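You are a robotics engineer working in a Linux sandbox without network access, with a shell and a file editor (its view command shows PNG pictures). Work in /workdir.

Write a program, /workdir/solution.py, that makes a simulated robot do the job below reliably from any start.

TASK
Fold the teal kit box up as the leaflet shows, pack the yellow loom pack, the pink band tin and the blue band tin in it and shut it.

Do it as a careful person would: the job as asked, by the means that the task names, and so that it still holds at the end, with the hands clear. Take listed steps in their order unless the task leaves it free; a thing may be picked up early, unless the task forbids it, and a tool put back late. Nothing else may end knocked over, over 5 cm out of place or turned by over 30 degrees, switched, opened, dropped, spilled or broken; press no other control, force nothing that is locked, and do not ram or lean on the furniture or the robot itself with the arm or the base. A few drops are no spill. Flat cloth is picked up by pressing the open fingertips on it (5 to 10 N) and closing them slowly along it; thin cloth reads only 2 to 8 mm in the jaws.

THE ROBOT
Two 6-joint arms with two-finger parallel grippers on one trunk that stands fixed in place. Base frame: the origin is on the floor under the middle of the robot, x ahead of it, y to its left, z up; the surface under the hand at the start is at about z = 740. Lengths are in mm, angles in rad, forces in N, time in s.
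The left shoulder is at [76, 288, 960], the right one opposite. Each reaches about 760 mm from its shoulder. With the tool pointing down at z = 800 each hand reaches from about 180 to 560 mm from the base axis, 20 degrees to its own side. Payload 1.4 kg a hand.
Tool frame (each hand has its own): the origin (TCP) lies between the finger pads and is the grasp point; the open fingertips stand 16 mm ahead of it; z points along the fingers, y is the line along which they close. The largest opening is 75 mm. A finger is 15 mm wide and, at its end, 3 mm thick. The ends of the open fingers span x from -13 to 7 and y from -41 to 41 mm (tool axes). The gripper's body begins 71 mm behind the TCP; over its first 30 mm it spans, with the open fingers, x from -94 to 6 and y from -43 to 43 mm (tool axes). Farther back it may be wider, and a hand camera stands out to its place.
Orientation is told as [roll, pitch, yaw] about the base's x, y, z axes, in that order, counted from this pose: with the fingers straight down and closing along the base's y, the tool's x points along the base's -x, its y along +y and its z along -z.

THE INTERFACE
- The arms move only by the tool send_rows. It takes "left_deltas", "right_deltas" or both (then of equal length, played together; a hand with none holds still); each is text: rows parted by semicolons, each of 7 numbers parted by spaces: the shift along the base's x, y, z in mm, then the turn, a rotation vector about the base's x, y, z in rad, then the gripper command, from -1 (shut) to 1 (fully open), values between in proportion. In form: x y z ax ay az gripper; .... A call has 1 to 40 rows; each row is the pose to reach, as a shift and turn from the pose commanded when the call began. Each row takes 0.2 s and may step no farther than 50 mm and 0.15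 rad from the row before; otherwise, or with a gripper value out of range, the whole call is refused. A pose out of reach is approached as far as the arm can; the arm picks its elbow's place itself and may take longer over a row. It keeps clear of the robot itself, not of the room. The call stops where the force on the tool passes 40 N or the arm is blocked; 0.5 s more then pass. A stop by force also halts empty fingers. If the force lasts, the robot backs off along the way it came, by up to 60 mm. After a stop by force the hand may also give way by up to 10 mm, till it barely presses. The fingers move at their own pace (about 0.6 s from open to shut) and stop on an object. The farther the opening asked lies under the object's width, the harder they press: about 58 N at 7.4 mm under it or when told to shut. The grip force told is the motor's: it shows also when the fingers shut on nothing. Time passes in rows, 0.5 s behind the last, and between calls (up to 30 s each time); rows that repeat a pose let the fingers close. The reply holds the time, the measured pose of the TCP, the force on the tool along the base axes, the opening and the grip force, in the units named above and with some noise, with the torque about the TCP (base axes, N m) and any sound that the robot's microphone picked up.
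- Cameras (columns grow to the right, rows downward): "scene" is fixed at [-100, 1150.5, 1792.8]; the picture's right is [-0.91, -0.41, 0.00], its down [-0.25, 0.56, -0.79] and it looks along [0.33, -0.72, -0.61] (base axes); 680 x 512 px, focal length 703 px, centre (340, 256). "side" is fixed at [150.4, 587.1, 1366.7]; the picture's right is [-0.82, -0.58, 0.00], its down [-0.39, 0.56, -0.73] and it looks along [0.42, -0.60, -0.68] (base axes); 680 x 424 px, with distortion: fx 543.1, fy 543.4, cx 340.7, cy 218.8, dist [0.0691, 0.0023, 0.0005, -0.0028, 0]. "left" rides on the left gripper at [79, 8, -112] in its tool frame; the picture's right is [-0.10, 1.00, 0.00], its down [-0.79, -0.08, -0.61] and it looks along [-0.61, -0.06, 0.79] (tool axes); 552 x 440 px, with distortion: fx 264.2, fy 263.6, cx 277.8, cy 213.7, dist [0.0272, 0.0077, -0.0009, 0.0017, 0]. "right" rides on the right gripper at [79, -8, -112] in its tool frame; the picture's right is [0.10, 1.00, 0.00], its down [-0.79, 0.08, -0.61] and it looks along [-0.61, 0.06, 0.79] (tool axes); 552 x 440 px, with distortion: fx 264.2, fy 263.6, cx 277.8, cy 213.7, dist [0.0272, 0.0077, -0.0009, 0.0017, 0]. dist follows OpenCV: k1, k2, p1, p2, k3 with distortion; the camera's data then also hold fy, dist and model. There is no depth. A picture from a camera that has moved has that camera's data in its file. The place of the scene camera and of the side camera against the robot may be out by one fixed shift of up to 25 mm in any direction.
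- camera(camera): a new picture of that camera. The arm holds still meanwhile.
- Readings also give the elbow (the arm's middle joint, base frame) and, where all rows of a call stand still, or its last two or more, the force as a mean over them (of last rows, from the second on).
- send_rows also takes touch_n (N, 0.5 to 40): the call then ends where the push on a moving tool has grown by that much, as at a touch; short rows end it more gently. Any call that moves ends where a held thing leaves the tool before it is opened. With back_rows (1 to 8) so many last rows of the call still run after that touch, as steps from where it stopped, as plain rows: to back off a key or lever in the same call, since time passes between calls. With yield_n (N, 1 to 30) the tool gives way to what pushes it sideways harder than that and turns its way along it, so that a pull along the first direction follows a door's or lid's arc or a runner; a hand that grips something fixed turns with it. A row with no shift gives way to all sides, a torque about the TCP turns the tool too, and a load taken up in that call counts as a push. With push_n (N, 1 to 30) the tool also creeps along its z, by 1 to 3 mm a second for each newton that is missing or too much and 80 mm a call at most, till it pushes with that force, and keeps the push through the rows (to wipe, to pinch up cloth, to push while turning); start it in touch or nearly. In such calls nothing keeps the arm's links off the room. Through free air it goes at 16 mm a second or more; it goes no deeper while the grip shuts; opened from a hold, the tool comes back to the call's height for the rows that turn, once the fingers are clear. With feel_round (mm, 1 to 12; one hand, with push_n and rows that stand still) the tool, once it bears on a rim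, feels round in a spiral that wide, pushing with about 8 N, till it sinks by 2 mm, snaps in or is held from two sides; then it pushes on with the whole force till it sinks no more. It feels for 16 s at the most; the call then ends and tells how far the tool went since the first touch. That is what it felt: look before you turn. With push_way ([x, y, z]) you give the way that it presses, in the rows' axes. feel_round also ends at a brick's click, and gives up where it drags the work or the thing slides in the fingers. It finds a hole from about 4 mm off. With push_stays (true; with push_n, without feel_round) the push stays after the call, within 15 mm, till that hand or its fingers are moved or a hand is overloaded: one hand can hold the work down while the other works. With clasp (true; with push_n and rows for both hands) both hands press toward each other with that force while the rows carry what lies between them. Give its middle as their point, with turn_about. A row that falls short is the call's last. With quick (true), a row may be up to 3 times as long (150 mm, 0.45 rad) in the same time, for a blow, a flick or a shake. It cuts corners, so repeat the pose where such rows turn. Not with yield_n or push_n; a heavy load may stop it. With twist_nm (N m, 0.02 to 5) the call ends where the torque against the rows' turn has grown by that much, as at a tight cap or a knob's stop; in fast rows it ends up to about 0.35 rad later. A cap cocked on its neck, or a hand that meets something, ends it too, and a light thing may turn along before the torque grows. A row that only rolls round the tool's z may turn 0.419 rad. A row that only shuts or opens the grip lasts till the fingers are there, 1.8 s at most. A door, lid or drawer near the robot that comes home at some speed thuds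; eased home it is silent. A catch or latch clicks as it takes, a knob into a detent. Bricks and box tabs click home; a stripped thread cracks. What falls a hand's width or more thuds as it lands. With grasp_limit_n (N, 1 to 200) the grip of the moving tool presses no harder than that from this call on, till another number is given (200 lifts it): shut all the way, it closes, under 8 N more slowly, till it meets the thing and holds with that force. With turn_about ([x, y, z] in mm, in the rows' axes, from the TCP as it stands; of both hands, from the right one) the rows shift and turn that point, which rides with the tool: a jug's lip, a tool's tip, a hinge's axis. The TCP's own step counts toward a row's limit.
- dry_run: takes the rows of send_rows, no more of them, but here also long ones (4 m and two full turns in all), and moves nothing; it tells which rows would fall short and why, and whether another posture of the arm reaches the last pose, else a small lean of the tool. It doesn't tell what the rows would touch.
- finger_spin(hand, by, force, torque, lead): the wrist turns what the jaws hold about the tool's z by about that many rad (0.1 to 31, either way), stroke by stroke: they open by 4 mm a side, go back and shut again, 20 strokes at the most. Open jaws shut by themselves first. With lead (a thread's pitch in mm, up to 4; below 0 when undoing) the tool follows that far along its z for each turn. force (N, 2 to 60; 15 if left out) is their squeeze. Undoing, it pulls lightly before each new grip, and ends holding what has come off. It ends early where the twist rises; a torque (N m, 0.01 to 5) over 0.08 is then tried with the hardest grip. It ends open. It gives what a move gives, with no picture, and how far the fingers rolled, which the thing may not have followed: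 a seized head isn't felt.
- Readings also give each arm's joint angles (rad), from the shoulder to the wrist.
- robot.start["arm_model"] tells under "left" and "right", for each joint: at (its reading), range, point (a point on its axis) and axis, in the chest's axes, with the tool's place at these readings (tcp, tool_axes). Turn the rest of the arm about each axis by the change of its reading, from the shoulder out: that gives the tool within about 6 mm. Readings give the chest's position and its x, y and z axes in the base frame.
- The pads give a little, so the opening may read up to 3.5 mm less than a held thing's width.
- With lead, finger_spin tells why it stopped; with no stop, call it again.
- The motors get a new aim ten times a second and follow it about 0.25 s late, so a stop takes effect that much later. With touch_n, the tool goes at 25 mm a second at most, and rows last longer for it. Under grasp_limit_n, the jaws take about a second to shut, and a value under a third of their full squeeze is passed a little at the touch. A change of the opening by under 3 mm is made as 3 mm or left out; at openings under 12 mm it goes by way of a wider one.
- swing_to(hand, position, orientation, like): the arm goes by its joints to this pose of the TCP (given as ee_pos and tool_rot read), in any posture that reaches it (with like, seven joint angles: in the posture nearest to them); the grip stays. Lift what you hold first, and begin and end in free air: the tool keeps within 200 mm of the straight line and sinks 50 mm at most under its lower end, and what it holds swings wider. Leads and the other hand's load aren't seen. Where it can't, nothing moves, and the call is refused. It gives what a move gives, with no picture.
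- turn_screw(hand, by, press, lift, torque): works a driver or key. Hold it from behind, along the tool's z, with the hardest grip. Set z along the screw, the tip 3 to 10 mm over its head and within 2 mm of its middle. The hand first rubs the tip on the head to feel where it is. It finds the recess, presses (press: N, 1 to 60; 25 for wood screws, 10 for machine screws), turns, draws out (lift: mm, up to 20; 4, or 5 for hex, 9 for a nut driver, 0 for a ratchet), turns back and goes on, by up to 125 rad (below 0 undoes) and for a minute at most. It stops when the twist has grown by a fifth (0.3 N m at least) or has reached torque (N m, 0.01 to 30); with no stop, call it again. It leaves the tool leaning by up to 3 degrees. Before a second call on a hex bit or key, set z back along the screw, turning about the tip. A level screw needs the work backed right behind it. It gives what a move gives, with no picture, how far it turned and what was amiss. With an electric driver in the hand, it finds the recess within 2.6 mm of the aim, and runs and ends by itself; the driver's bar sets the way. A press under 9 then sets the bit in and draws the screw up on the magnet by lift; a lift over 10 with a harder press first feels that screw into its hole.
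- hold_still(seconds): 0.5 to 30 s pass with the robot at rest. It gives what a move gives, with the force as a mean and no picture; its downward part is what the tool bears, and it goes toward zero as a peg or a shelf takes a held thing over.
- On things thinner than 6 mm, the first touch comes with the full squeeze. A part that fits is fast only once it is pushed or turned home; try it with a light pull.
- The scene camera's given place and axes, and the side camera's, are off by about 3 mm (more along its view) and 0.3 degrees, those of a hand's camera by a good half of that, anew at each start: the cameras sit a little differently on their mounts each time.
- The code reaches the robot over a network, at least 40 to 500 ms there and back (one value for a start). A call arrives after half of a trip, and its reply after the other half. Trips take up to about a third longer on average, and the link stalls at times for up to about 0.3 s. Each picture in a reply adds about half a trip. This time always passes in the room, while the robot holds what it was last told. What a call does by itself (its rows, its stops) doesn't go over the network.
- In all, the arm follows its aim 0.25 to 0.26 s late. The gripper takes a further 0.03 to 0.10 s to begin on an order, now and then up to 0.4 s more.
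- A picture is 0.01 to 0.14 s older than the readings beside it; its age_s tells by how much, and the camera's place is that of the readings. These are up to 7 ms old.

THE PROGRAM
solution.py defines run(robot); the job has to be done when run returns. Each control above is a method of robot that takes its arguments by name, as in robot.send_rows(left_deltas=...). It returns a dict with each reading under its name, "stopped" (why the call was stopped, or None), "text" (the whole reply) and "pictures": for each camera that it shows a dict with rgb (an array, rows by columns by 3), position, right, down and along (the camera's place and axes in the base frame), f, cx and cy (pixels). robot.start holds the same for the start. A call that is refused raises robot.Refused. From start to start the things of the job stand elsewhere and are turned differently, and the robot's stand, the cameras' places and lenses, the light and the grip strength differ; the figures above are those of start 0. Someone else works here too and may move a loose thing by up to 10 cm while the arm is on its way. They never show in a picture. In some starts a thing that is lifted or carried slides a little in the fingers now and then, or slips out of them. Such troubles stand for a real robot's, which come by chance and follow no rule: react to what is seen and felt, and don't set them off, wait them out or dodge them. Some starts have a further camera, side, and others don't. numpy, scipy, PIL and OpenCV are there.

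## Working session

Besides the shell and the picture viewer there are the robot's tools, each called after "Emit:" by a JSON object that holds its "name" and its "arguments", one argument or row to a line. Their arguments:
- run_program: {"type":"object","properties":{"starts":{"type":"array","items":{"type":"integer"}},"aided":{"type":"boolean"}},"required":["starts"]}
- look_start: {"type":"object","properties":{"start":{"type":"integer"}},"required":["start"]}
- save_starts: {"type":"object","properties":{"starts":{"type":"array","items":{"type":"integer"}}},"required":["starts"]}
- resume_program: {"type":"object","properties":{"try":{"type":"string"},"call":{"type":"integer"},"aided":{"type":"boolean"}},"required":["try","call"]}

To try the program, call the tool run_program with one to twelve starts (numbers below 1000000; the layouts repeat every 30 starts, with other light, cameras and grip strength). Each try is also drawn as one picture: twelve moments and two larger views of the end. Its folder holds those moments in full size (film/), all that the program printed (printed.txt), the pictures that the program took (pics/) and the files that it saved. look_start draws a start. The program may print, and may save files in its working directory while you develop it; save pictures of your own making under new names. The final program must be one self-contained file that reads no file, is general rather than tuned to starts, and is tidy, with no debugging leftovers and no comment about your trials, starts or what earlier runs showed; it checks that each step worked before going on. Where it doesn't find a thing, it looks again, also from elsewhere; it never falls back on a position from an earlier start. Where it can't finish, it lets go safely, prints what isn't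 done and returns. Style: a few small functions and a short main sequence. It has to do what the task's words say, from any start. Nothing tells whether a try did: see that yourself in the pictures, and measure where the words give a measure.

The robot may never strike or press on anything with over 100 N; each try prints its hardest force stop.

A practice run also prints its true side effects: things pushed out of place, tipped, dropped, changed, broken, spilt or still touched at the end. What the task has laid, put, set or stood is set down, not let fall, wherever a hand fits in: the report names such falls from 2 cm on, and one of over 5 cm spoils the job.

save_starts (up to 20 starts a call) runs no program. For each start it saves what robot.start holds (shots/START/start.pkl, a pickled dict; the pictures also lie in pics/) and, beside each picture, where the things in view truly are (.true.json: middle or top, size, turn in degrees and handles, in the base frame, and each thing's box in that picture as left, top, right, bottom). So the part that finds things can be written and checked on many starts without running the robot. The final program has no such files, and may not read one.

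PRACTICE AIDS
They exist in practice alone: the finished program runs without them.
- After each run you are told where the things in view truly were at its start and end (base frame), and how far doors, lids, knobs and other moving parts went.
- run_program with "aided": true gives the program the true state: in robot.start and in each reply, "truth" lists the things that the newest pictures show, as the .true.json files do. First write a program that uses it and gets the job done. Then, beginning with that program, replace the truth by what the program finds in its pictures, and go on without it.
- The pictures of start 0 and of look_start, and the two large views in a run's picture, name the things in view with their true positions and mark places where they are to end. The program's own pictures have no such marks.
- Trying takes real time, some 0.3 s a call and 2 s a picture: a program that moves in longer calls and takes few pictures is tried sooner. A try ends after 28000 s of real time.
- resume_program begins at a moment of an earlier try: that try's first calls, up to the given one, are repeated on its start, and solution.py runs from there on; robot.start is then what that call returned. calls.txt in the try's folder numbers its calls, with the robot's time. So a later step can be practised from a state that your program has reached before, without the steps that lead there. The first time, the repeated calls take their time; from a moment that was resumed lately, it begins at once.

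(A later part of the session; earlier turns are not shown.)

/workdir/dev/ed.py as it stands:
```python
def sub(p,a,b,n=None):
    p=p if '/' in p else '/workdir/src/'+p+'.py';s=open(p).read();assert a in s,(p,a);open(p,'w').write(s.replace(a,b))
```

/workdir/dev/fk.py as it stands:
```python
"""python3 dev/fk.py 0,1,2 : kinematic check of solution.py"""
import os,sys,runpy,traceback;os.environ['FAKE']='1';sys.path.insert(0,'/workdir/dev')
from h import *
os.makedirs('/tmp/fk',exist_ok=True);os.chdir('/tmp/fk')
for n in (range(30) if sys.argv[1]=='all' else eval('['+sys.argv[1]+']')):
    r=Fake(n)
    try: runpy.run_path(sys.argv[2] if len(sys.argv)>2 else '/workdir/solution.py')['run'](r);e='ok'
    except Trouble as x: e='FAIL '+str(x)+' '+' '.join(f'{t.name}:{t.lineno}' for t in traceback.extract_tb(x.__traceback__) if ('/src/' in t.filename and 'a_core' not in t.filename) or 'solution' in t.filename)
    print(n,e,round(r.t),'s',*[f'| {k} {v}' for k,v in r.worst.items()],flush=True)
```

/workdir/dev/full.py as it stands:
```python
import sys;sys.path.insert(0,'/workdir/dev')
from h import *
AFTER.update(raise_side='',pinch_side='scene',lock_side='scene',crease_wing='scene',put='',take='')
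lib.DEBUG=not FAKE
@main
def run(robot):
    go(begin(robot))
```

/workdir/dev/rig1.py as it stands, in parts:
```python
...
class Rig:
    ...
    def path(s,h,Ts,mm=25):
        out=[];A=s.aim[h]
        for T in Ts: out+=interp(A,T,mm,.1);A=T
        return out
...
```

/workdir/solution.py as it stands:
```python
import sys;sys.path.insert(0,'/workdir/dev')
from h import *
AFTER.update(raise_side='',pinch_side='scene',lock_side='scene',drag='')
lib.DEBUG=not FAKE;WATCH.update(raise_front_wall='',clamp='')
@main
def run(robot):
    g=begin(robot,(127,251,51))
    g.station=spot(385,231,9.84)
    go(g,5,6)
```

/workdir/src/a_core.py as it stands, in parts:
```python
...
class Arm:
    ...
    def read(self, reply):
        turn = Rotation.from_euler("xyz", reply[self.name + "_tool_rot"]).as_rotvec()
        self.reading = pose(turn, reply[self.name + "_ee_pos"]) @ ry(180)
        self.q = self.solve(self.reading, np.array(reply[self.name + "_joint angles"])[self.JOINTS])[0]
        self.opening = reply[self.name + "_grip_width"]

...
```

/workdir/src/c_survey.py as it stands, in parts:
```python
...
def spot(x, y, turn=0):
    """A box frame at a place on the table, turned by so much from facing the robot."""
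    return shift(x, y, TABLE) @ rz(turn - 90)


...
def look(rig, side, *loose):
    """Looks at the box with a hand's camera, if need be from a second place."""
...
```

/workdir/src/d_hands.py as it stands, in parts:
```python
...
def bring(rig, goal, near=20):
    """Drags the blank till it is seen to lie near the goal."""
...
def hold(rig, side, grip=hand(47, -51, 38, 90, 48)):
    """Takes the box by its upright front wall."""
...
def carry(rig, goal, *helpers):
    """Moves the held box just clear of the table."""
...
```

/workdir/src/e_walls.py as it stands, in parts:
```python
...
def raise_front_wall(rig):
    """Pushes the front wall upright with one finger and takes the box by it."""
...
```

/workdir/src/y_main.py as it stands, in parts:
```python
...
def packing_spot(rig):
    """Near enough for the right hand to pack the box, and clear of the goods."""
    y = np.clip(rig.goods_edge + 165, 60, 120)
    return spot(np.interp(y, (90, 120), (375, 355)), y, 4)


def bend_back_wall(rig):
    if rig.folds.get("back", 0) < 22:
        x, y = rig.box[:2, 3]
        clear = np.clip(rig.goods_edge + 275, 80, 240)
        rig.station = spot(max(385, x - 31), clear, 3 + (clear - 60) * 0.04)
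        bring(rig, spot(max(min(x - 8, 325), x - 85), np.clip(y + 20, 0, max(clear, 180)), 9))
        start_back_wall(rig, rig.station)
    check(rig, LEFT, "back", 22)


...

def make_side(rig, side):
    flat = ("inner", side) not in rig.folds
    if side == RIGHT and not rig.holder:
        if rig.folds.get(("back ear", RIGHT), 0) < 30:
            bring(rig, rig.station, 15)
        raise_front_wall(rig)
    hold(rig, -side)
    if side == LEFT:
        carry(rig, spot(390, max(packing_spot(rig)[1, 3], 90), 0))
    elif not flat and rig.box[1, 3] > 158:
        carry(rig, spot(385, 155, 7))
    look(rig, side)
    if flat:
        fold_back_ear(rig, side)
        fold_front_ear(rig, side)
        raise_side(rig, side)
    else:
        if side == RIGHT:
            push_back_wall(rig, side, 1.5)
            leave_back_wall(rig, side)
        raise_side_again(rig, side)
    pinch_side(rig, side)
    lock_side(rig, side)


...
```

```bash
cd /workdir && python3 - <<'E'
import sys;sys.path.insert(0,'dev')
from ed import sub
s=open('src/y_main.py').read()
a=s.index('def make_side');b=s.index('    look(rig, side)\n    if flat:')
s=s[:a]+'''def make_side(rig, side):
    flat = ("inner", side) not in rig.folds
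    if side == LEFT:
        hold(rig, RIGHT)
        carry(rig, spot(390, max(packing_spot(rig)[1, 3], 90), 0))
    elif rig.holder:
        carry(rig, rig.station if flat else spot(385, min(rig.box[1, 3], 155), 6))
    else:
        if rig.folds.get(("back ear", RIGHT), 0) < 30:
            bring(rig, rig.station, 15)
        raise_front_wall(rig)
'''+s[b:]
s=s.replace('3 + (clear - 60) * 0.04','3 + (clear - 60) * 0.03')
open('src/y_main.py','w').write(s)
E
cp dev/full.py solution.py; (python3 dev/fk.py 0,5,6,11,14,20,21,2 > /tmp/f1.txt & python3 dev/fk.py 22,23,26,27,28,29,10,19 > /tmp/f2.txt; wait); cat /tmp/f1.txt /tmp/f2.txt | sed 's/| pinch_side:[0-9]*l wrist[0-9]* //g; s/| lock_side:[0-9]*l wrist[0-9]* //g; s/| lift_off:30l wrist[0-9]*//g' | cut -c1-260; cp -r src bak/src_137
```

```text
0 ok 681 s 
5 ok 658 s 
6 ok 684 s  | take:111r beam29 | take:115r beam29 | take:116r beam29
11 ok 682 s 
14 ok 662 s 
20 ok 667 s 
21 ok 662 s 
2 ok 668 s 
22 ok 661 s 
23 ok 666 s 
26 ok 663 s 
27 ok 682 s 
28 ok 663 s 
29 ok 667 s 
10 ok 662 s 
19 ok 665 s 
```

Emit:
{"name": "run_program", "arguments": {
  "starts": [90,95,96,101,104,80,82,83,86,87,88,119],
  "aided": true
}}

```text
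start 90: the program ran to its end; ended at 964 s after 657 calls; force stops 0; side effects: none; picture: runs/137_start90/film.png
truly, at the start (base frame, mm): teal kit box middle [397.0, 58.0, 741.0], turned -69.0 degrees; yellow loom pack middle [430.0, -267.0, 759.0], turned -157.0 degrees; teal kit box inside top [401.0, 59.0, 742.0], turned -69.0 degrees; pink band tin middle [371.0, -130.0, 759.0], turned -157.0 degrees; blue band tin middle [401.0, -199.0, 759.0], turned -157.0 degrees; teal kit box left front ear middle [290.0, 129.0, 741.0], turned to 0.0 degrees (shut 90.0, open 0.0); teal kit box left outer wall middle [357.0, 161.0, 741.0], turned to -0.0 degrees (shut 90.0, open 0.0); teal kit box front wall middle [326.0, 31.0, 741.0], turned to 0.0 degrees (shut 90.0, open 0.0); teal kit box left wall top middle [347.0, 187.0, 741.0], turned to 0.0 degrees (shut 90.0, open 0.0); teal kit box left inner wall middle [338.0, 212.0, 741.0], turned to 0.0 degrees (shut 90.0, open 0.0); teal kit box left back ear middle [429.0, 183.0, 741.0], turned to 0.0 degrees (shut 90.0, open 0.0); teal kit box back wall middle [468.0, 85.0, 741.0], turned to -0.1 degrees (shut 90.0, open 0.0); party goods board middle [401.0, -198.0, 745.0], turned -157.0 degrees; teal kit box right front ear middle [365.0, -67.0, 741.0], turned to -0.1 degrees (shut 90.0, open 0.0); teal kit box right outer wall middle [437.0, -46.0, 741.0], turned to -0.1 degrees (shut 90.0, open 0.0); teal kit box left lid wing middle [505.0, 202.0, 741.0], turned to -0.0 degrees (shut 90.0, open 0.0)
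truly, at the end (base frame, mm): teal kit box middle [404.0, 60.0, 741.0], turned -93.0 degrees; teal kit box inside top [408.0, 59.0, 742.0], turned -93.0 degrees; party goods board middle [401.0, -198.0, 744.0], turned -156.0 degrees; teal kit box right wall top middle [400.0, -24.0, 791.0], turned to 91.0 degrees (shut 90.0, open 0.0); teal kit box left wall top middle [408.0, 143.0, 791.0], turned to 95.4 degrees (shut 90.0, open 0.0); teal kit box left front ear middle [379.0, 145.0, 765.0], turned to 89.4 degrees (shut 90.0, open 0.0); teal kit box right front ear middle [371.0, -22.0, 765.0], turned to 89.4 degrees (shut 90.0, open 0.0); teal kit box right outer wall middle [400.0, -26.0, 766.0], turned to 89.5 degrees (shut 90.0, open 0.0); teal kit box left outer wall middle [408.0, 146.0, 766.0], turned to 89.5 degrees (shut 90.0, open 0.0); teal kit box right inner wall middle [400.0, -21.0, 767.0], turned to 88.2 degrees (shut 90.0, open 0.0); teal kit box right lid wing middle [400.0, -17.0, 771.0], turned to 92.0 degrees (shut 90.0, open 0.0); teal kit box left lid wing middle [407.0, 136.0, 771.0], turned to 92.3 degrees (shut 90.0, open 0.0); teal kit box left inner wall middle [408.0, 140.0, 766.0], turned to 83.8 degrees (shut 90.0, open 0.0); teal kit box right back ear middle [429.0, -25.0, 764.0], turned to 89.4 degrees (shut 90.0, open 0.0); teal kit box left back ear middle [437.0, 142.0, 764.0], turned to 89.5 degrees (shut 90.0, open 0.0); teal kit box front wall middle [353.0, 62.0, 766.0], turned to 89.3 degrees (shut 90.0, open 0.0)
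truly, parts that move: teal kit box left front ear turns from 90 (shut) to 0 (open) degrees: 0 at the start, -0.1 to 172 on the way, 89.4 at the end; teal kit box left outer wall turns from 90 (shut) to 0 (open) degrees: -0 at the start, -0.1 to 90.5 on the way, 89.5 at the end; teal kit box front wall turns from 90 (shut) to 0 (open) degrees: 0 at the start, 0 to 91.1 on the way, 89.3 at the end; teal kit box left wall top turns from 90 (shut) to 0 (open) degrees: 0 at the start, -0.4 to 100.4 on the way, 95.4 at the end; teal kit box left inner wall turns from 90 (shut) to 0 (open) degrees: 0 at the start, 0 to 100.1 on the way, 83.8 at the end; teal kit box left back ear turns from 90 (shut) to 0 (open) degrees: 0 at the start, -49.5 to 172 on the way, 89.5 at the end; teal kit box back wall turns from 90 (shut) to 0 (open) degrees: -0.1 at the start, -0.1 to 159.6 on the way, 91.2 at the end; teal kit box right front ear turns from 90 (shut) to 0 (open) degrees: -0.1 at the start, -0.1 to 172 on the way, 89.4 at the end
finished
Trying to fold and lock the right side: the front wall is not between the fingers
at make_side:53 raise_front_wall:126 clamp:91

start 95: the program ran to its end; ended at 714 s after 582 calls; force stops 0; side effects: none; picture: runs/137_start95/film.png
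truly, at the start (base frame, mm): teal kit box middle [448.0, 177.0, 741.0], turned -79.0 degrees; yellow loom pack middle [628.0, -120.0, 758.0], turned -20.0 degrees; teal kit box inside top [452.0, 178.0, 742.0], turned -79.0 degrees; pink band tin middle [577.0, -261.0, 757.0], turned -20.0 degrees; blue band tin middle [602.0, -191.0, 757.0], turned -20.0 degrees; teal kit box front wall middle [374.0, 162.0, 741.0], turned to 0.0 degrees (shut 90.0, open 0.0); teal kit box right front ear middle [396.0, 59.0, 741.0], turned to -0.0 degrees (shut 90.0, open 0.0); teal kit box right inner wall middle [481.0, 15.0, 741.0], turned to -0.0 degrees (shut 90.0, open 0.0); teal kit box left front ear middle [354.0, 265.0, 741.0], turned to -0.0 degrees (shut 90.0, open 0.0); teal kit box right wall top middle [475.0, 41.0, 741.0], turned to -0.0 degrees (shut 90.0, open 0.0); teal kit box right outer wall middle [470.0, 68.0, 741.0], turned to -0.0 degrees (shut 90.0, open 0.0); teal kit box left outer wall middle [426.0, 285.0, 741.0], turned to -0.0 degrees (shut 90.0, open 0.0); teal kit box left wall top middle [420.0, 312.0, 741.0], turned to -0.0 degrees (shut 90.0, open 0.0); teal kit box back wall middle [522.0, 192.0, 741.0], turned to -0.0 degrees (shut 90.0, open 0.0); teal kit box left inner wall middle [415.0, 338.0, 741.0], turned to -0.0 degrees (shut 90.0, open 0.0); party goods board middle [602.0, -191.0, 744.0], turned -20.0 degrees
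truly, at the end (base frame, mm): teal kit box middle [393.0, 57.0, 741.0], turned -93.0 degrees; yellow loom pack middle [383.0, 59.0, 752.0], turned -2.0 degrees; teal kit box inside top [397.0, 57.0, 742.0], turned -93.0 degrees; pink band tin middle [389.0, 98.0, 751.0], turned 84.0 degrees; blue band tin middle [392.0, 8.0, 751.0], turned 66.0 degrees; teal kit box right wall top middle [388.0, -26.0, 791.0], turned to 93.8 degrees (shut 90.0, open 0.0); teal kit box left wall top middle [398.0, 141.0, 791.0], turned to 95.1 degrees (shut 90.0, open 0.0); teal kit box left front ear middle [368.0, 143.0, 765.0], turned to 89.4 degrees (shut 90.0, open 0.0); teal kit box right front ear middle [359.0, -24.0, 765.0], turned to 89.4 degrees (shut 90.0, open 0.0); teal kit box right outer wall middle [388.0, -28.0, 766.0], turned to 89.5 degrees (shut 90.0, open 0.0); teal kit box left outer wall middle [398.0, 143.0, 766.0], turned to 89.5 degrees (shut 90.0, open 0.0); teal kit box right inner wall middle [388.0, -23.0, 766.0], turned to 85.4 degrees (shut 90.0, open 0.0); teal kit box right lid wing middle [388.0, -19.0, 771.0], turned to 94.2 degrees (shut 90.0, open 0.0); teal kit box left lid wing middle [396.0, 135.0, 771.0], turned to 91.0 degrees (shut 90.0, open 0.0); teal kit box left inner wall middle [398.0, 138.0, 766.0], turned to 84.1 degrees (shut 90.0, open 0.0); teal kit box right back ear middle [417.0, -28.0, 764.0], turned to 89.5 degrees (shut 90.0, open 0.0)
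truly, parts that move: teal kit box front wall turns from 90 (shut) to 0 (open) degrees: 0 at the start, 0 to 90.6 on the way, 89.2 at the end; teal kit box right front ear turns from 90 (shut) to 0 (open) degrees: -0 at the start, -0 to 172 on the way, 89.4 at the end; teal kit box right inner wall turns from 90 (shut) to 0 (open) degrees: -0 at the start, -0 to 103.8 on the way, 85.4 at the end; teal kit box left front ear turns from 90 (shut) to 0 (open) degrees: -0 at the start, -0 to 172 on the way, 89.4 at the end; teal kit box right wall top turns from 90 (shut) to 0 (open) degrees: -0 at the start, -0.3 to 100.3 on the way, 93.8 at the end; teal kit box right outer wall turns from 90 (shut) to 0 (open) degrees: -0 at the start, -0 to 90.5 on the way, 89.5 at the end; teal kit box left outer wall turns from 90 (shut) to 0 (open) degrees: -0 at the start, -0 to 90.5 on the way, 89.5 at the end; teal kit box left wall top turns from 90 (shut) to 0 (open) degrees: -0 at the start, -0 to 103.2 on the way, 95.1 at the end
finished

start 96: the program ran to its end; ended at 853 s after 619 calls; force stops 0; side effects: none; picture: runs/137_start96/film.png
truly, at the start (base frame, mm): teal kit box middle [297.0, 91.0, 741.0], turned -100.0 degrees; yellow loom pack middle [249.0, -148.0, 760.0], turned 22.0 degrees; teal kit box inside top [301.0, 90.0, 742.0], turned -100.0 degrees; pink band tin middle [305.0, -287.0, 758.0], turned 22.0 degrees; blue band tin middle [277.0, -218.0, 759.0], turned 22.0 degrees; teal kit box right outer wall middle [278.0, -18.0, 741.0], turned to 0.1 degrees (shut 90.0, open 0.0); teal kit box right front ear middle [206.0, -1.0, 741.0], turned to 0.0 degrees (shut 90.0, open 0.0); teal kit box right wall top middle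 [274.0, -45.0, 741.0], turned to -0.1 degrees (shut 90.0, open 0.0); teal kit box front wall middle [222.0, 104.0, 741.0], turned to -0.0 degrees (shut 90.0, open 0.0); teal kit box right back ear middle [353.0, -25.0, 741.0], turned to 0.0 degrees (shut 90.0, open 0.0); teal kit box right inner wall middle [269.0, -72.0, 741.0], turned to -0.1 degrees (shut 90.0, open 0.0); teal kit box back wall middle [372.0, 78.0, 741.0], turned to 0.0 degrees (shut 90.0, open 0.0); party goods board middle [277.0, -217.0, 745.0], turned 22.0 degrees; teal kit box right lid wing middle [431.0, -29.0, 741.0], turned to 0.0 degrees (shut 90.0, open 0.0); teal kit box left outer wall middle [316.0, 200.0, 741.0], turned to -0.0 degrees (shut 90.0, open 0.0); teal kit box lid middle [446.0, 66.0, 741.0], turned to -0.0 degrees (shut 90.0, open 0.0)
truly, at the end (base frame, mm): teal kit box middle [395.0, 53.0, 741.0], turned -93.0 degrees; teal kit box inside top [399.0, 52.0, 742.0], turned -93.0 degrees; party goods board middle [277.0, -217.0, 744.0], turned 22.0 degrees; teal kit box right wall top middle [391.0, -31.0, 791.0], turned to 93.5 degrees (shut 90.0, open 0.0); teal kit box left wall top middle [400.0, 136.0, 791.0], turned to 94.3 degrees (shut 90.0, open 0.0); teal kit box left front ear middle [371.0, 138.0, 765.0], turned to 89.4 degrees (shut 90.0, open 0.0); teal kit box right outer wall middle [390.0, -33.0, 766.0], turned to 89.5 degrees (shut 90.0, open 0.0); teal kit box left outer wall middle [400.0, 138.0, 766.0], turned to 89.5 degrees (shut 90.0, open 0.0); teal kit box right inner wall middle [391.0, -28.0, 766.0], turned to 85.6 degrees (shut 90.0, open 0.0); teal kit box right lid wing middle [390.0, -24.0, 771.0], turned to 92.9 degrees (shut 90.0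, open 0.0); teal kit box left lid wing middle [399.0, 130.0, 771.0], turned to 90.5 degrees (shut 90.0, open 0.0); teal kit box left inner wall middle [400.0, 133.0, 766.0], turned to 84.9 degrees (shut 90.0, open 0.0); teal kit box right back ear middle [419.0, -33.0, 764.0], turned to 89.5 degrees (shut 90.0, open 0.0); teal kit box left back ear middle [428.0, 134.0, 764.0], turned to 89.5 degrees (shut 90.0, open 0.0); teal kit box front wall middle [344.0, 55.0, 766.0], turned to 89.3 degrees (shut 90.0, open 0.0); teal kit box tuck flap middle [346.0, 55.0, 765.0], turned to 88.6 degrees (shut 90.0, open 0.0)
truly, parts that move: teal kit box right outer wall turns from 90 (shut) to 0 (open) degrees: 0.1 at the start, -0.1 to 90.5 on the way, 89.5 at the end; teal kit box right front ear turns from 90 (shut) to 0 (open) degrees: 0 at the start, 0 to 172 on the way, 89.4 at the end; teal kit box right wall top turns from 90 (shut) to 0 (open) degrees: -0.1 at the start, -0.4 to 100.5 on the way, 93.5 at the end; teal kit box front wall turns from 90 (shut) to 0 (open) degrees: -0 at the start, -0 to 90.5 on the way, 89.3 at the end; teal kit box right back ear turns from 90 (shut) to 0 (open) degrees: 0 at the start, -49.8 to 172 on the way, 89.5 at the end; teal kit box right inner wall turns from 90 (shut) to 0 (open) degrees: -0.1 at the start, -0.1 to 103.6 on the way, 85.6 at the end; teal kit box back wall turns from 90 (shut) to 0 (open) degrees: 0 at the start, 0 to 159.1 on the way, 91.2 at the end; teal kit box right lid wing turns from 90 (shut) to 0 (open) degrees: 0 at the start, -0.7 to 172 on the way, 92.9 at the end
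finished

start 101: the program ran to its end; ended at 299 s after 295 calls; force stops 0; side effects: none; picture: runs/137_start101/film.png
truly, at the start (base frame, mm): teal kit box middle [436.0, 145.0, 741.0], turned -78.0 degrees; yellow loom pack middle [426.0, -85.0, 760.0], turned 16.0 degrees; teal kit box inside top [440.0, 145.0, 742.0], turned -78.0 degrees; pink band tin middle [467.0, -229.0, 758.0], turned 16.0 degrees; blue band tin middle [447.0, -157.0, 759.0], turned 16.0 degrees; teal kit box front wall middle [362.0, 128.0, 741.0], turned to 0.0 degrees (shut 90.0, open 0.0); teal kit box left front ear middle [340.0, 232.0, 741.0], turned to -0.0 degrees (shut 90.0, open 0.0); party goods board middle [447.0, -157.0, 745.0], turned 16.0 degrees; teal kit box left outer wall middle [412.0, 253.0, 741.0], turned to -0.0 degrees (shut 90.0, open 0.0); teal kit box left wall top middle [406.0, 280.0, 741.0], turned to -0.0 degrees (shut 90.0, open 0.0); teal kit box left inner wall middle [400.0, 306.0, 741.0], turned to -0.0 degrees (shut 90.0, open 0.0); teal kit box right front ear middle [385.0, 26.0, 741.0], turned to -0.0 degrees (shut 90.0, open 0.0); teal kit box back wall middle [510.0, 161.0, 741.0], turned to -0.0 degrees (shut 90.0, open 0.0); teal kit box left back ear middle [486.0, 263.0, 741.0], turned to 0.0 degrees (shut 90.0, open 0.0); teal kit box right outer wall middle [459.0, 36.0, 741.0], turned to 0.0 degrees (shut 90.0, open 0.0); teal kit box right inner wall middle [471.0, -17.0, 741.0], turned to -0.0 degrees (shut 90.0, open 0.0)
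truly, at the end (base frame, mm): teal kit box middle [436.0, 145.0, 741.0], turned -78.0 degrees; yellow loom pack middle [426.0, -85.0, 760.0], turned 16.0 degrees; teal kit box inside top [440.0, 145.0, 742.0], turned -78.0 degrees; pink band tin middle [467.0, -229.0, 758.0], turned 16.0 degrees; blue band tin middle [447.0, -157.0, 759.0], turned 16.0 degrees; party goods board middle [447.0, -157.0, 745.0], turned 16.0 degrees; teal kit box left inner wall middle [400.0, 306.0, 741.0], turned to -0.0 degrees (shut 90.0, open 0.0); teal kit box right front ear middle [385.0, 26.0, 741.0], turned to -0.0 degrees (shut 90.0, open 0.0); teal kit box left wall top middle [406.0, 280.0, 741.0], turned to -0.0 degrees (shut 90.0, open 0.0); teal kit box left front ear middle [340.0, 232.0, 741.0], turned to -0.0 degrees (shut 90.0, open 0.0); teal kit box left outer wall middle [412.0, 253.0, 741.0], turned to -0.0 degrees (shut 90.0, open 0.0); teal kit box right inner wall middle [471.0, -17.0, 741.0], turned to -0.0 degrees (shut 90.0, open 0.0); teal kit box right wall top middle [465.0, 9.0, 741.0], turned to -0.1 degrees (shut 90.0, open 0.0); teal kit box right outer wall middle [459.0, 36.0, 741.0], turned to 0.0 degrees (shut 90.0, open 0.0); teal kit box left back ear middle [486.0, 263.0, 741.0], turned to 0.0 degrees (shut 90.0, open 0.0); teal kit box front wall middle [362.0, 128.0, 741.0], turned to 0.0 degrees (shut 90.0, open 0.0)
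truly, parts that move: teal kit box front wall turns from 90 (shut) to 0 (open) degrees: 0 at the start, 0 to 0 on the way, 0 at the end; teal kit box left front ear turns from 90 (shut) to 0 (open) degrees: -0 at the start, -0 to -0 on the way, -0 at the end; teal kit box left outer wall turns from 90 (shut) to 0 (open) degrees: -0 at the start, -0 to -0 on the way, -0 at the end; teal kit box left wall top turns from 90 (shut) to 0 (open) degrees: -0 at the start, -0 to -0 on the way, -0 at the end; teal kit box left inner wall turns from 90 (shut) to 0 (open) degrees: -0 at the start, -0 to -0 on the way, -0 at the end; teal kit box right front ear turns from 90 (shut) to 0 (open) degrees: -0 at the start, -0 to -0 on the way, -0 at the end; teal kit box back wall turns from 90 (shut) to 0 (open) degrees: -0 at the start, -0 to -0 on the way, -0 at the end; teal kit box left back ear turns from 90 (shut) to 0 (open) degrees: 0 at the start, 0 to 0 on the way, 0 at the end
NOT DONE find the flat box
Trying to find the flat box: the right hand cannot reach far enough
at survey:82 calibrate:65
Trying to find the flat box: the right hand cannot reach far enough
at survey:82 calibrate:65
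Trying to find the flat box: the right hand cannot reach far enough
at survey:82 calibrate:65
Trying to find the flat box: the right hand cannot reach far enough
at survey:82 calibrate:65

start 104: the program ran to its end; ended at 722 s after 590 calls; force stops 0; side effects: none; picture: runs/137_start104/film.png
truly, at the start (base frame, mm): teal kit box middle [351.0, 238.0, 741.0], turned -121.0 degrees; yellow loom pack middle [446.0, -214.0, 758.0], turned -146.0 degrees; teal kit box inside top [354.0, 236.0, 742.0], turned -121.0 degrees; pink band tin middle [362.0, -90.0, 757.0], turned -146.0 degrees; blue band tin middle [404.0, -152.0, 757.0], turned -146.0 degrees; party goods board middle [404.0, -152.0, 744.0], turned -146.0 degrees; teal kit box right outer wall middle [294.0, 142.0, 741.0], turned to -0.0 degrees (shut 90.0, open 0.0); teal kit box right wall top middle [280.0, 119.0, 741.0], turned to -0.0 degrees (shut 90.0, open 0.0); teal kit box right inner wall middle [266.0, 96.0, 741.0], turned to -0.0 degrees (shut 90.0, open 0.0); teal kit box right front ear middle [233.0, 185.0, 741.0], turned to -0.0 degrees (shut 90.0, open 0.0); teal kit box right back ear middle [361.0, 109.0, 741.0], turned to 0.0 degrees (shut 90.0, open 0.0); teal kit box right lid wing middle [433.0, 78.0, 741.0], turned to 0.0 degrees (shut 90.0, open 0.0); teal kit box front wall middle [285.0, 276.0, 741.0], turned to 0.0 degrees (shut 90.0, open 0.0); teal kit box back wall middle [416.0, 199.0, 741.0], turned to -0.0 degrees (shut 90.0, open 0.0); teal kit box lid middle [480.0, 161.0, 741.0], turned to -0.0 degrees (shut 90.0, open 0.0); teal kit box left outer wall middle [407.0, 333.0, 741.0], turned to -0.0 degrees (shut 90.0, open 0.0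)
truly, at the end (base frame, mm): teal kit box middle [394.0, 71.0, 741.0], turned -91.0 degrees; yellow loom pack middle [391.0, 72.0, 752.0], turned 180.0 degrees; teal kit box inside top [398.0, 71.0, 742.0], turned -91.0 degrees; pink band tin middle [389.0, 119.0, 751.0], turned -41.0 degrees; blue band tin middle [392.0, 26.0, 751.0], turned -42.0 degrees; party goods board middle [404.0, -153.0, 744.0], turned -146.0 degrees; teal kit box left wall top middle [395.0, 155.0, 791.0], turned to 93.4 degrees (shut 90.0, open 0.0); teal kit box right wall top middle [392.0, -12.0, 791.0], turned to 93.9 degrees (shut 90.0, open 0.0); teal kit box left front ear middle [366.0, 156.0, 765.0], turned to 89.4 degrees (shut 90.0, open 0.0); teal kit box right front ear middle [362.0, -12.0, 765.0], turned to 89.4 degrees (shut 90.0, open 0.0); teal kit box left outer wall middle [395.0, 157.0, 766.0], turned to 89.5 degrees (shut 90.0, open 0.0); teal kit box right outer wall middle [392.0, -15.0, 766.0], turned to 89.5 degrees (shut 90.0, open 0.0); teal kit box left lid wing middle [394.0, 148.0, 771.0], turned to 92.2 degrees (shut 90.0, open 0.0); teal kit box left inner wall middle [395.0, 152.0, 766.0], turned to 85.8 degrees (shut 90.0, open 0.0); teal kit box right inner wall middle [392.0, -9.0, 766.0], turned to 85.3 degrees (shut 90.0, open 0.0); teal kit box right lid wing middle [391.0, -5.0, 771.0], turned to 92.8 degrees (shut 90.0, open 0.0)
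truly, parts that move: teal kit box right outer wall turns from 90 (shut) to 0 (open) degrees: -0 at the start, -1.1 to 90.5 on the way, 89.5 at the end; teal kit box right wall top turns from 90 (shut) to 0 (open) degrees: -0 at the start, -0.3 to 97.8 on the way, 93.9 at the end; teal kit box right inner wall turns from 90 (shut) to 0 (open) degrees: -0 at the start, -0 to 103 on the way, 85.3 at the end; teal kit box right front ear turns from 90 (shut) to 0 (open) degrees: -0 at the start, -0 to 172 on the way, 89.4 at the end; teal kit box right back ear turns from 90 (shut) to 0 (open) degrees: 0 at the start, -44.4 to 168.2 on the way, 89.5 at the end; teal kit box right lid wing turns from 90 (shut) to 0 (open) degrees: 0 at the start, 0 to 172 on the way, 92.8 at the end; teal kit box front wall turns from 90 (shut) to 0 (open) degrees: 0 at the start, 0 to 90.4 on the way, 89.2 at the end; teal kit box back wall turns from 90 (shut) to 0 (open) degrees: -0 at the start, -0 to 158.1 on the way, 91.3 at the end
finished

start 80: the program ran to its end; ended at 878 s after 671 calls; force stops 0; side effects: none; picture: runs/137_start80/film.png
truly, at the start (base frame, mm): teal kit box middle [298.0, 108.0, 741.0], turned -56.0 degrees; yellow loom pack middle [430.0, -170.0, 758.0], turned -65.0 degrees; teal kit box inside top [301.0, 110.0, 742.0], turned -56.0 degrees; pink band tin middle [294.0, -234.0, 757.0], turned -65.0 degrees; blue band tin middle [362.0, -202.0, 757.0], turned -65.0 degrees; teal kit box right outer wall middle [360.0, 16.0, 741.0], turned to -0.0 degrees (shut 90.0, open 0.0); teal kit box back wall middle [361.0, 150.0, 741.0], turned to -0.0 degrees (shut 90.0, open 0.0); teal kit box front wall middle [235.0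, 65.0, 741.0], turned to 0.0 degrees (shut 90.0, open 0.0); teal kit box right back ear middle [418.0, 62.0, 741.0], turned to 0.0 degrees (shut 90.0, open 0.0); teal kit box right wall top middle [375.0, -7.0, 741.0], turned to -0.0 degrees (shut 90.0, open 0.0); teal kit box right front ear middle [295.0, -21.0, 741.0], turned to -0.0 degrees (shut 90.0, open 0.0); teal kit box right inner wall middle [390.0, -29.0, 741.0], turned to -0.0 degrees (shut 90.0, open 0.0); party goods board middle [362.0, -202.0, 744.0], turned -65.0 degrees; teal kit box lid middle [423.0, 192.0, 741.0], turned to -0.0 degrees (shut 90.0, open 0.0); teal kit box left outer wall middle [236.0, 200.0, 741.0], turned to -0.0 degrees (shut 90.0, open 0.0); teal kit box right lid wing middle [478.0, 113.0, 741.0], turned to 0.0 degrees (shut 90.0, open 0.0)
truly, at the end (base frame, mm): teal kit box middle [398.0, 64.0, 741.0], turned -93.0 degrees; yellow loom pack middle [389.0, 63.0, 752.0], turned -2.0 degrees; teal kit box inside top [402.0, 64.0, 742.0], turned -93.0 degrees; pink band tin middle [395.0, 107.0, 751.0], turned 84.0 degrees; blue band tin middle [391.0, 16.0, 751.0], turned 52.0 degrees; party goods board middle [362.0, -202.0, 744.0], turned -65.0 degrees; teal kit box left wall top middle [402.0, 148.0, 791.0], turned to 92.8 degrees (shut 90.0, open 0.0); teal kit box right wall top middle [393.0, -19.0, 791.0], turned to 90.8 degrees (shut 90.0, open 0.0); teal kit box left front ear middle [373.0, 149.0, 765.0], turned to 89.4 degrees (shut 90.0, open 0.0); teal kit box right front ear middle [364.0, -18.0, 765.0], turned to 89.4 degrees (shut 90.0, open 0.0); teal kit box left outer wall middle [402.0, 150.0, 766.0], turned to 89.5 degrees (shut 90.0, open 0.0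); teal kit box right outer wall middle [393.0, -22.0, 766.0], turned to 89.5 degrees (shut 90.0, open 0.0); teal kit box left lid wing middle [401.0, 140.0, 772.0], turned to 93.7 degrees (shut 90.0, open 0.0); teal kit box left inner wall middle [402.0, 145.0, 766.0], turned to 86.3 degrees (shut 90.0, open 0.0); teal kit box right lid wing middle [393.0, -13.0, 772.0], turned to 91.4 degrees (shut 90.0, open 0.0); teal kit box right inner wall middle [394.0, -17.0, 767.0], turned to 88.4 degrees (shut 90.0, open 0.0)
truly, parts that move: teal kit box right outer wall turns from 90 (shut) to 0 (open) degrees: -0 at the start, -0 to 90.5 on the way, 89.5 at the end; teal kit box back wall turns from 90 (shut) to 0 (open) degrees: -0 at the start, -0 to 159.7 on the way, 91 at the end; teal kit box front wall turns from 90 (shut) to 0 (open) degrees: 0 at the start, 0 to 90.5 on the way, 89.4 at the end; teal kit box right back ear turns from 90 (shut) to 0 (open) degrees: 0 at the start, -51.8 to 169.1 on the way, 89.4 at the end; teal kit box right wall top turns from 90 (shut) to 0 (open) degrees: -0 at the start, -0.3 to 100.4 on the way, 90.8 at the end; teal kit box right front ear turns from 90 (shut) to 0 (open) degrees: -0 at the start, -0 to 172 on the way, 89.4 at the end; teal kit box right inner wall turns from 90 (shut) to 0 (open) degrees: -0 at the start, -0 to 105.8 on the way, 88.4 at the end; teal kit box lid turns from 90 (shut) to 0 (open) degrees: -0 at the start, -81.6 to 91.5 on the way, 89.9 at the end
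finished
Trying to fold and lock the right side: the front wall is not between the fingers
at make_side:53 raise_front_wall:126 clamp:91

start 82: the program ran to its end; ended at 847 s after 577 calls; force stops 0; side effects: none; picture: runs/137_start82/film.png
truly, at the start (base frame, mm): teal kit box middle [286.0, 155.0, 741.0], turned -79.0 degrees; yellow loom pack middle [386.0, -324.0, 758.0], turned 162.0 degrees; teal kit box inside top [290.0, 155.0, 742.0], turned -79.0 degrees; pink band tin middle [432.0, -181.0, 757.0], turned 162.0 degrees; blue band tin middle [409.0, -253.0, 757.0], turned 162.0 degrees; party goods board middle [409.0, -253.0, 744.0], turned 162.0 degrees; teal kit box right front ear middle [234.0, 37.0, 741.0], turned to -0.0 degrees (shut 90.0, open 0.0); teal kit box front wall middle [212.0, 140.0, 741.0], turned to 0.0 degrees (shut 90.0, open 0.0); teal kit box right outer wall middle [308.0, 46.0, 741.0], turned to -0.0 degrees (shut 90.0, open 0.0); teal kit box right wall top middle [313.0, 19.0, 741.0], turned to -0.0 degrees (shut 90.0, open 0.0); teal kit box right inner wall middle [318.0, -7.0, 741.0], turned to -0.0 degrees (shut 90.0, open 0.0); teal kit box right back ear middle [380.0, 66.0, 741.0], turned to 0.0 degrees (shut 90.0, open 0.0); teal kit box back wall middle [361.0, 169.0, 741.0], turned to -0.0 degrees (shut 90.0, open 0.0); teal kit box left front ear middle [193.0, 244.0, 741.0], turned to -0.0 degrees (shut 90.0, open 0.0); teal kit box left outer wall middle [265.0, 264.0, 741.0], turned to -0.0 degrees (shut 90.0, open 0.0); teal kit box left wall top middle [259.0, 290.0, 741.0], turned to -0.0 degrees (shut 90.0, open 0.0)
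truly, at the end (base frame, mm): teal kit box middle [397.0, 66.0, 741.0], turned -93.0 degrees; yellow loom pack middle [390.0, 67.0, 752.0], turned 178.0 degrees; teal kit box inside top [401.0, 66.0, 742.0], turned -93.0 degrees; pink band tin middle [393.0, 113.0, 751.0], turned -78.0 degrees; blue band tin middle [395.0, 21.0, 751.0], turned -81.0 degrees; party goods board middle [409.0, -253.0, 744.0], turned 162.0 degrees; teal kit box right wall top middle [394.0, -17.0, 791.0], turned to 93.5 degrees (shut 90.0, open 0.0); teal kit box left wall top middle [401.0, 150.0, 791.0], turned to 95.3 degrees (shut 90.0, open 0.0); teal kit box left front ear middle [372.0, 151.0, 765.0], turned to 89.4 degrees (shut 90.0, open 0.0); teal kit box right front ear middle [364.0, -16.0, 765.0], turned to 89.4 degrees (shut 90.0, open 0.0); teal kit box right outer wall middle [393.0, -20.0, 766.0], turned to 89.5 degrees (shut 90.0, open 0.0); teal kit box left outer wall middle [401.0, 152.0, 766.0], turned to 89.5 degrees (shut 90.0, open 0.0); teal kit box right inner wall middle [394.0, -15.0, 766.0], turned to 85.7 degrees (shut 90.0, open 0.0); teal kit box right lid wing middle [393.0, -10.0, 771.0], turned to 92.5 degrees (shut 90.0, open 0.0); teal kit box left inner wall middle [401.0, 147.0, 766.0], turned to 83.8 degrees (shut 90.0, open 0.0); teal kit box left lid wing middle [400.0, 142.0, 771.0], turned to 96.0 degrees (shut 90.0, open 0.0)
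truly, parts that move: teal kit box right front ear turns from 90 (shut) to 0 (open) degrees: -0 at the start, -0 to 172 on the way, 89.4 at the end; teal kit box front wall turns from 90 (shut) to 0 (open) degrees: 0 at the start, 0 to 90.8 on the way, 89.3 at the end; teal kit box right outer wall turns from 90 (shut) to 0 (open) degrees: -0 at the start, -0 to 90.5 on the way, 89.5 at the end; teal kit box right wall top turns from 90 (shut) to 0 (open) degrees: -0 at the start, -0.3 to 100.2 on the way, 93.5 at the end; teal kit box right inner wall turns from 90 (shut) to 0 (open) degrees: -0 at the start, -0 to 103.8 on the way, 85.7 at the end; teal kit box right back ear turns from 90 (shut) to 0 (open) degrees: 0 at the start, -47 to 170.1 on the way, 89.5 at the end; teal kit box back wall turns from 90 (shut) to 0 (open) degrees: -0 at the start, -0 to 158.4 on the way, 91.1 at the end; teal kit box left front ear turns from 90 (shut) to 0 (open) degrees: -0 at the start, -0.1 to 172 on the way, 89.4 at the end
finished

start 83: the program ran to its end; ended at 898 s after 636 calls; force stops 0; side effects: none; picture: runs/137_start83/film.png
truly, at the start (base frame, mm): teal kit box middle [385.0, 123.0, 741.0], turned -110.0 degrees; yellow loom pack middle [550.0, -191.0, 758.0], turned -77.0 degrees; teal kit box inside top [388.0, 121.0, 742.0], turned -110.0 degrees; pink band tin middle [403.0, -225.0, 757.0], turned -77.0 degrees; blue band tin middle [477.0, -208.0, 757.0], turned -77.0 degrees; teal kit box right front ear middle [279.0, 48.0, 741.0], turned to -0.0 degrees (shut 90.0, open 0.0); teal kit box front wall middle [313.0, 148.0, 741.0], turned to 0.0 degrees (shut 90.0, open 0.0); teal kit box right outer wall middle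 [348.0, 18.0, 741.0], turned to -0.0 degrees (shut 90.0, open 0.0); teal kit box right wall top middle [338.0, -8.0, 741.0], turned to -0.0 degrees (shut 90.0, open 0.0); teal kit box right inner wall middle [329.0, -33.0, 741.0], turned to -0.0 degrees (shut 90.0, open 0.0); teal kit box right back ear middle [419.0, -1.0, 741.0], turned to 0.0 degrees (shut 90.0, open 0.0); teal kit box left front ear middle [350.0, 247.0, 741.0], turned to -0.0 degrees (shut 90.0, open 0.0); teal kit box back wall middle [456.0, 97.0, 741.0], turned to -0.0 degrees (shut 90.0, open 0.0); teal kit box left outer wall middle [422.0, 227.0, 741.0], turned to -0.0 degrees (shut 90.0, open 0.0); teal kit box left wall top middle [431.0, 253.0, 741.0], turned to -0.0 degrees (shut 90.0, open 0.0); teal kit box left back ear middle [490.0, 197.0, 741.0], turned to 0.0 degrees (shut 90.0, open 0.0)
truly, at the end (base frame, mm): teal kit box middle [389.0, 55.0, 741.0], turned -93.0 degrees; yellow loom pack middle [387.0, 58.0, 752.0], turned -2.0 degrees; teal kit box inside top [393.0, 55.0, 742.0], turned -93.0 degrees; pink band tin middle [392.0, 98.0, 751.0], turned 41.0 degrees; blue band tin middle [392.0, 7.0, 751.0], turned 41.0 degrees; teal kit box right wall top middle [384.0, -29.0, 791.0], turned to 91.4 degrees (shut 90.0, open 0.0); teal kit box left wall top middle [394.0, 138.0, 791.0], turned to 94.9 degrees (shut 90.0, open 0.0); teal kit box right front ear middle [354.0, -27.0, 765.0], turned to 89.4 degrees (shut 90.0, open 0.0); teal kit box left front ear middle [365.0, 140.0, 765.0], turned to 89.4 degrees (shut 90.0, open 0.0); party goods board middle [477.0, -208.0, 744.0], turned -77.0 degrees; teal kit box right outer wall middle [384.0, -31.0, 766.0], turned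 to 89.5 degrees (shut 90.0, open 0.0); teal kit box right inner wall middle [384.0, -26.0, 767.0], turned to 87.8 degrees (shut 90.0, open 0.0); teal kit box right lid wing middle [383.0, -22.0, 771.0], turned to 93.1 degrees (shut 90.0, open 0.0); teal kit box left outer wall middle [394.0, 141.0, 766.0], turned to 89.5 degrees (shut 90.0, open 0.0); teal kit box left inner wall middle [394.0, 136.0, 766.0], turned to 84.2 degrees (shut 90.0, open 0.0); teal kit box left lid wing middle [392.0, 131.0, 771.0], turned to 94.0 degrees (shut 90.0, open 0.0)
truly, parts that move: teal kit box right front ear turns from 90 (shut) to 0 (open) degrees: -0 at the start, -0 to 172 on the way, 89.4 at the end; teal kit box front wall turns from 90 (shut) to 0 (open) degrees: 0 at the start, 0 to 90.6 on the way, 89.2 at the end; teal kit box right outer wall turns from 90 (shut) to 0 (open) degrees: -0 at the start, -0 to 90.5 on the way, 89.5 at the end; teal kit box right wall top turns from 90 (shut) to 0 (open) degrees: -0 at the start, -0.4 to 102.9 on the way, 91.4 at the end; teal kit box right inner wall turns from 90 (shut) to 0 (open) degrees: -0 at the start, -0 to 104.5 on the way, 87.8 at the end; teal kit box right back ear turns from 90 (shut) to 0 (open) degrees: 0 at the start, -52.4 to 172 on the way, 89.5 at the end; teal kit box left front ear turns from 90 (shut) to 0 (open) degrees: -0 at the start, -0.1 to 172 on the way, 89.4 at the end; teal kit box back wall turns from 90 (shut) to 0 (open) degrees: -0 at the start, -0 to 159.9 on the way, 91.3 at the end
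finished
Trying to fold and lock the right side: the front wall is not between the fingers
at make_side:53 raise_front_wall:126 clamp:91

start 86: the program ran to its end; ended at 657 s after 531 calls; force stops 0; side effects: none; picture: runs/137_start86/film.png
truly, at the start (base frame, mm): teal kit box middle [309.0, 174.0, 741.0], turned -113.0 degrees; yellow loom pack middle [350.0, -91.0, 758.0], turned 12.0 degrees; teal kit box inside top [313.0, 173.0, 742.0], turned -113.0 degrees; pink band tin middle [383.0, -238.0, 757.0], turned 12.0 degrees; blue band tin middle [366.0, -165.0, 757.0], turned 12.0 degrees; teal kit box back wall middle [379.0, 144.0, 741.0], turned to -0.0 degrees (shut 90.0, open 0.0); teal kit box left back ear middle [419.0, 242.0, 741.0], turned to 0.0 degrees (shut 90.0, open 0.0); teal kit box left outer wall middle [353.0, 276.0, 741.0], turned to -0.0 degrees (shut 90.0, open 0.0); teal kit box lid middle [448.0, 115.0, 741.0], turned to -0.0 degrees (shut 90.0, open 0.0); teal kit box front wall middle [240.0, 204.0, 741.0], turned to 0.0 degrees (shut 90.0, open 0.0); teal kit box left wall top middle [364.0, 301.0, 741.0], turned to -0.0 degrees (shut 90.0, open 0.0); teal kit box right back ear middle [336.0, 48.0, 741.0], turned to 0.0 degrees (shut 90.0, open 0.0); teal kit box right outer wall middle [265.0, 72.0, 741.0], turned to -0.0 degrees (shut 90.0, open 0.0); teal kit box left lid wing middle [487.0, 202.0, 741.0], turned to 0.0 degrees (shut 90.0, open 0.0); teal kit box left front ear middle [283.0, 301.0, 741.0], turned to -0.0 degrees (shut 90.0, open 0.0); teal kit box left inner wall middle [375.0, 326.0, 741.0], turned to -0.0 degrees (shut 90.0, open 0.0)
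truly, at the end (base frame, mm): teal kit box middle [380.0, 75.0, 741.0], turned -86.0 degrees; yellow loom pack middle [350.0, -91.0, 758.0], turned 12.0 degrees; teal kit box inside top [384.0, 76.0, 742.0], turned -86.0 degrees; pink band tin middle [383.0, -238.0, 757.0], turned 12.0 degrees; blue band tin middle [366.0, -165.0, 757.0], turned 12.0 degrees; party goods board middle [366.0, -165.0, 744.0], turned 12.0 degrees; teal kit box left lid wing middle [409.0, 154.0, 843.0], turned to 94.5 degrees (shut 90.0, open 0.0); teal kit box left wall top middle [374.0, 159.0, 791.0], turned to 94.9 degrees (shut 90.0, open 0.0); teal kit box right lid wing middle [419.0, 1.0, 843.0], turned to 91.4 degrees (shut 90.0, open 0.0); teal kit box right wall top middle [386.0, -8.0, 791.0], turned to 91.1 degrees (shut 90.0, open 0.0); teal kit box left front ear middle [346.0, 157.0, 764.0], turned to 89.4 degrees (shut 90.0, open 0.0); teal kit box left outer wall middle [374.0, 161.0, 766.0], turned to 89.5 degrees (shut 90.0, open 0.0); teal kit box right front ear middle [357.0, -10.0, 764.0], turned to 89.4 degrees (shut 90.0, open 0.0); teal kit box left inner wall middle [375.0, 156.0, 766.0], turned to 84.2 degrees (shut 90.0, open 0.0); teal kit box right outer wall middle [386.0, -10.0, 766.0], turned to 89.5 degrees (shut 90.0, open 0.0); teal kit box right inner wall middle [385.0, -5.0, 767.0], turned to 88.1 degrees (shut 90.0, open 0.0)
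truly, parts that move: teal kit box back wall turns from 90 (shut) to 0 (open) degrees: -0 at the start, -0 to 157.9 on the way, 90.1 at the end; teal kit box left back ear turns from 90 (shut) to 0 (open) degrees: 0 at the start, -43.3 to 165.7 on the way, 89.4 at the end; teal kit box left outer wall turns from 90 (shut) to 0 (open) degrees: -0 at the start, -0 to 90.5 on the way, 89.5 at the end; teal kit box lid turns from 90 (shut) to 0 (open) degrees: -0 at the start, -20.7 to 44.2 on the way, -1.5 at the end; teal kit box front wall turns from 90 (shut) to 0 (open) degrees: 0 at the start, 0 to 90.7 on the way, 90.4 at the end; teal kit box left wall top turns from 90 (shut) to 0 (open) degrees: -0 at the start, -0 to 100.5 on the way, 94.9 at the end; teal kit box right back ear turns from 90 (shut) to 0 (open) degrees: 0 at the start, -43.3 to 171.1 on the way, 89.4 at the end; teal kit box right outer wall turns from 90 (shut) to 0 (open) degrees: -0 at the start, -0.1 to 90.5 on the way, 89.5 at the end
NOT DONE fold the lid's right wing
Trying to fold the lid's right wing: the finger passed by a wing
at fold_wing:74 crease_wing:39
Trying to fold the lid's right wing: a wing is not between the fingers
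at fold_wing:73 turn_wing:22
Trying to fold the lid's right wing: a wing is not between the fingers
at fold_wing:73 turn_wing:22
Trying to fold the lid's right wing: a wing is not between the fingers
at fold_wing:73 turn_wing:22

start 87: the program ran to its end; ended at 867 s after 703 calls; force stops 0; side effects: none; picture: runs/137_start87/film.png
truly, at the start (base frame, mm): teal kit box middle [404.0, 126.0, 741.0], turned -92.0 degrees; yellow loom pack middle [371.0, -232.0, 758.0], turned 163.0 degrees; teal kit box inside top [408.0, 126.0, 742.0], turned -92.0 degrees; pink band tin middle [414.0, -88.0, 759.0], turned 163.0 degrees; blue band tin middle [393.0, -160.0, 759.0], turned 163.0 degrees; teal kit box front wall middle [328.0, 129.0, 741.0], turned to 0.0 degrees (shut 90.0, open 0.0); teal kit box right front ear middle [325.0, 24.0, 741.0], turned to -0.0 degrees (shut 90.0, open 0.0); teal kit box right outer wall middle [399.0, 16.0, 741.0], turned to 0.0 degrees (shut 90.0, open 0.0); party goods board middle [393.0, -160.0, 745.0], turned 163.0 degrees; teal kit box right wall top middle [398.0, -12.0, 741.0], turned to -0.1 degrees (shut 90.0, open 0.0); teal kit box left front ear middle [334.0, 235.0, 741.0], turned to -0.0 degrees (shut 90.0, open 0.0); teal kit box right inner wall middle [397.0, -38.0, 741.0], turned to -0.1 degrees (shut 90.0, open 0.0); teal kit box back wall middle [480.0, 123.0, 741.0], turned to -0.0 degrees (shut 90.0, open 0.0); teal kit box left outer wall middle [408.0, 237.0, 741.0], turned to -0.0 degrees (shut 90.0, open 0.0); teal kit box right back ear middle [474.0, 18.0, 741.0], turned to -0.0 degrees (shut 90.0, open 0.0); teal kit box left wall top middle [409.0, 265.0, 741.0],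 turned to 0.0 degrees (shut 90.0, open 0.0)
truly, at the end (base frame, mm): teal kit box middle [390.0, 78.0, 741.0], turned -94.0 degrees; yellow loom pack middle [384.0, 76.0, 752.0], turned 177.0 degrees; teal kit box inside top [394.0, 78.0, 742.0], turned -94.0 degrees; pink band tin middle [386.0, 122.0, 751.0], turned -110.0 degrees; blue band tin middle [386.0, 28.0, 751.0], turned -97.0 degrees; party goods board middle [398.0, -159.0, 744.0], turned 161.0 degrees; teal kit box right wall top middle [385.0, -6.0, 791.0], turned to 90.3 degrees (shut 90.0, open 0.0); teal kit box left wall top middle [395.0, 162.0, 791.0], turned to 95.8 degrees (shut 90.0, open 0.0); teal kit box left front ear middle [366.0, 163.0, 765.0], turned to 89.4 degrees (shut 90.0, open 0.0); teal kit box right outer wall middle [385.0, -8.0, 766.0], turned to 89.5 degrees (shut 90.0, open 0.0); teal kit box left outer wall middle [395.0, 164.0, 766.0], turned to 89.5 degrees (shut 90.0, open 0.0); teal kit box right inner wall middle [385.0, -3.0, 767.0], turned to 88.9 degrees (shut 90.0, open 0.0); teal kit box right lid wing middle [384.0, 1.0, 771.0], turned to 91.4 degrees (shut 90.0, open 0.0); teal kit box left inner wall middle [395.0, 159.0, 766.0], turned to 83.3 degrees (shut 90.0, open 0.0); teal kit box left lid wing middle [394.0, 154.0, 771.0], turned to 93.1 degrees (shut 90.0, open 0.0); teal kit box right back ear middle [413.0, -7.0, 764.0], turned to 89.4 degrees (shut 90.0, open 0.0)
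truly, parts that move: teal kit box front wall turns from 90 (shut) to 0 (open) degrees: 0 at the start, 0 to 90.4 on the way, 89.3 at the end; teal kit box right front ear turns from 90 (shut) to 0 (open) degrees: -0 at the start, -1.1 to 172 on the way, 89.4 at the end; teal kit box right outer wall turns from 90 (shut) to 0 (open) degrees: 0 at the start, -0.7 to 90.5 on the way, 89.5 at the end; teal kit box right wall top turns from 90 (shut) to 0 (open) degrees: -0.1 at the start, -0.3 to 100.3 on the way, 90.3 at the end; teal kit box left front ear turns from 90 (shut) to 0 (open) degrees: -0 at the start, -0.1 to 172 on the way, 89.4 at the end; teal kit box right inner wall turns from 90 (shut) to 0 (open) degrees: -0.1 at the start, -0.1 to 105.9 on the way, 88.9 at the end; teal kit box back wall turns from 90 (shut) to 0 (open) degrees: -0 at the start, -0 to 160.8 on the way, 91.2 at the end; teal kit box left outer wall turns from 90 (shut) to 0 (open) degrees: -0 at the start, -0 to 90.5 on the way, 89.5 at the end
NOT DONE shut the lid
Trying to shut the lid: the lid stands at 74 degrees
at close:107 check:10
Trying to shut the lid: the lid stands at 74 degrees
at close:107 check:10
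Trying to shut the lid: the lid stands at 74 degrees
at close:107 check:10
Trying to shut the lid: the lid stands at 75 degrees
at close:107 check:10

start 88: the program ran to its end; ended at 821 s after 601 calls; force stops 0; side effects: none; picture: runs/137_start88/film.png
truly, at the start (base frame, mm): teal kit box middle [345.0, 31.0, 741.0], turned -56.0 degrees; yellow loom pack middle [364.0, -278.0, 758.0], turned 105.0 degrees; teal kit box inside top [349.0, 34.0, 742.0], turned -56.0 degrees; pink band tin middle [509.0, -238.0, 757.0], turned 105.0 degrees; blue band tin middle [436.0, -258.0, 757.0], turned 105.0 degrees; teal kit box left front ear middle [225.0, 77.0, 741.0], turned to -0.0 degrees (shut 90.0, open 0.0); teal kit box front wall middle [282.0, -11.0, 741.0], turned to 0.0 degrees (shut 90.0, open 0.0); teal kit box left outer wall middle [283.0, 123.0, 741.0], turned to -0.0 degrees (shut 90.0, open 0.0); party goods board middle [436.0, -258.0, 744.0], turned 105.0 degrees; teal kit box left wall top middle [268.0, 146.0, 741.0], turned to -0.0 degrees (shut 90.0, open 0.0); teal kit box left inner wall middle [253.0, 168.0, 741.0], turned to -0.0 degrees (shut 90.0, open 0.0); teal kit box left back ear middle [348.0, 160.0, 741.0], turned to 0.0 degrees (shut 90.0, open 0.0); teal kit box back wall middle [408.0, 74.0, 741.0], turned to -0.0 degrees (shut 90.0, open 0.0); teal kit box right front ear middle [342.0, -98.0, 741.0], turned to -0.0 degrees (shut 90.0, open 0.0); teal kit box right outer wall middle [407.0, -61.0, 741.0], turned to -0.0 degrees (shut 90.0, open 0.0); teal kit box right inner wall middle [437.0, -106.0, 741.0], turned to -0.0 degrees (shut 90.0, open 0.0)
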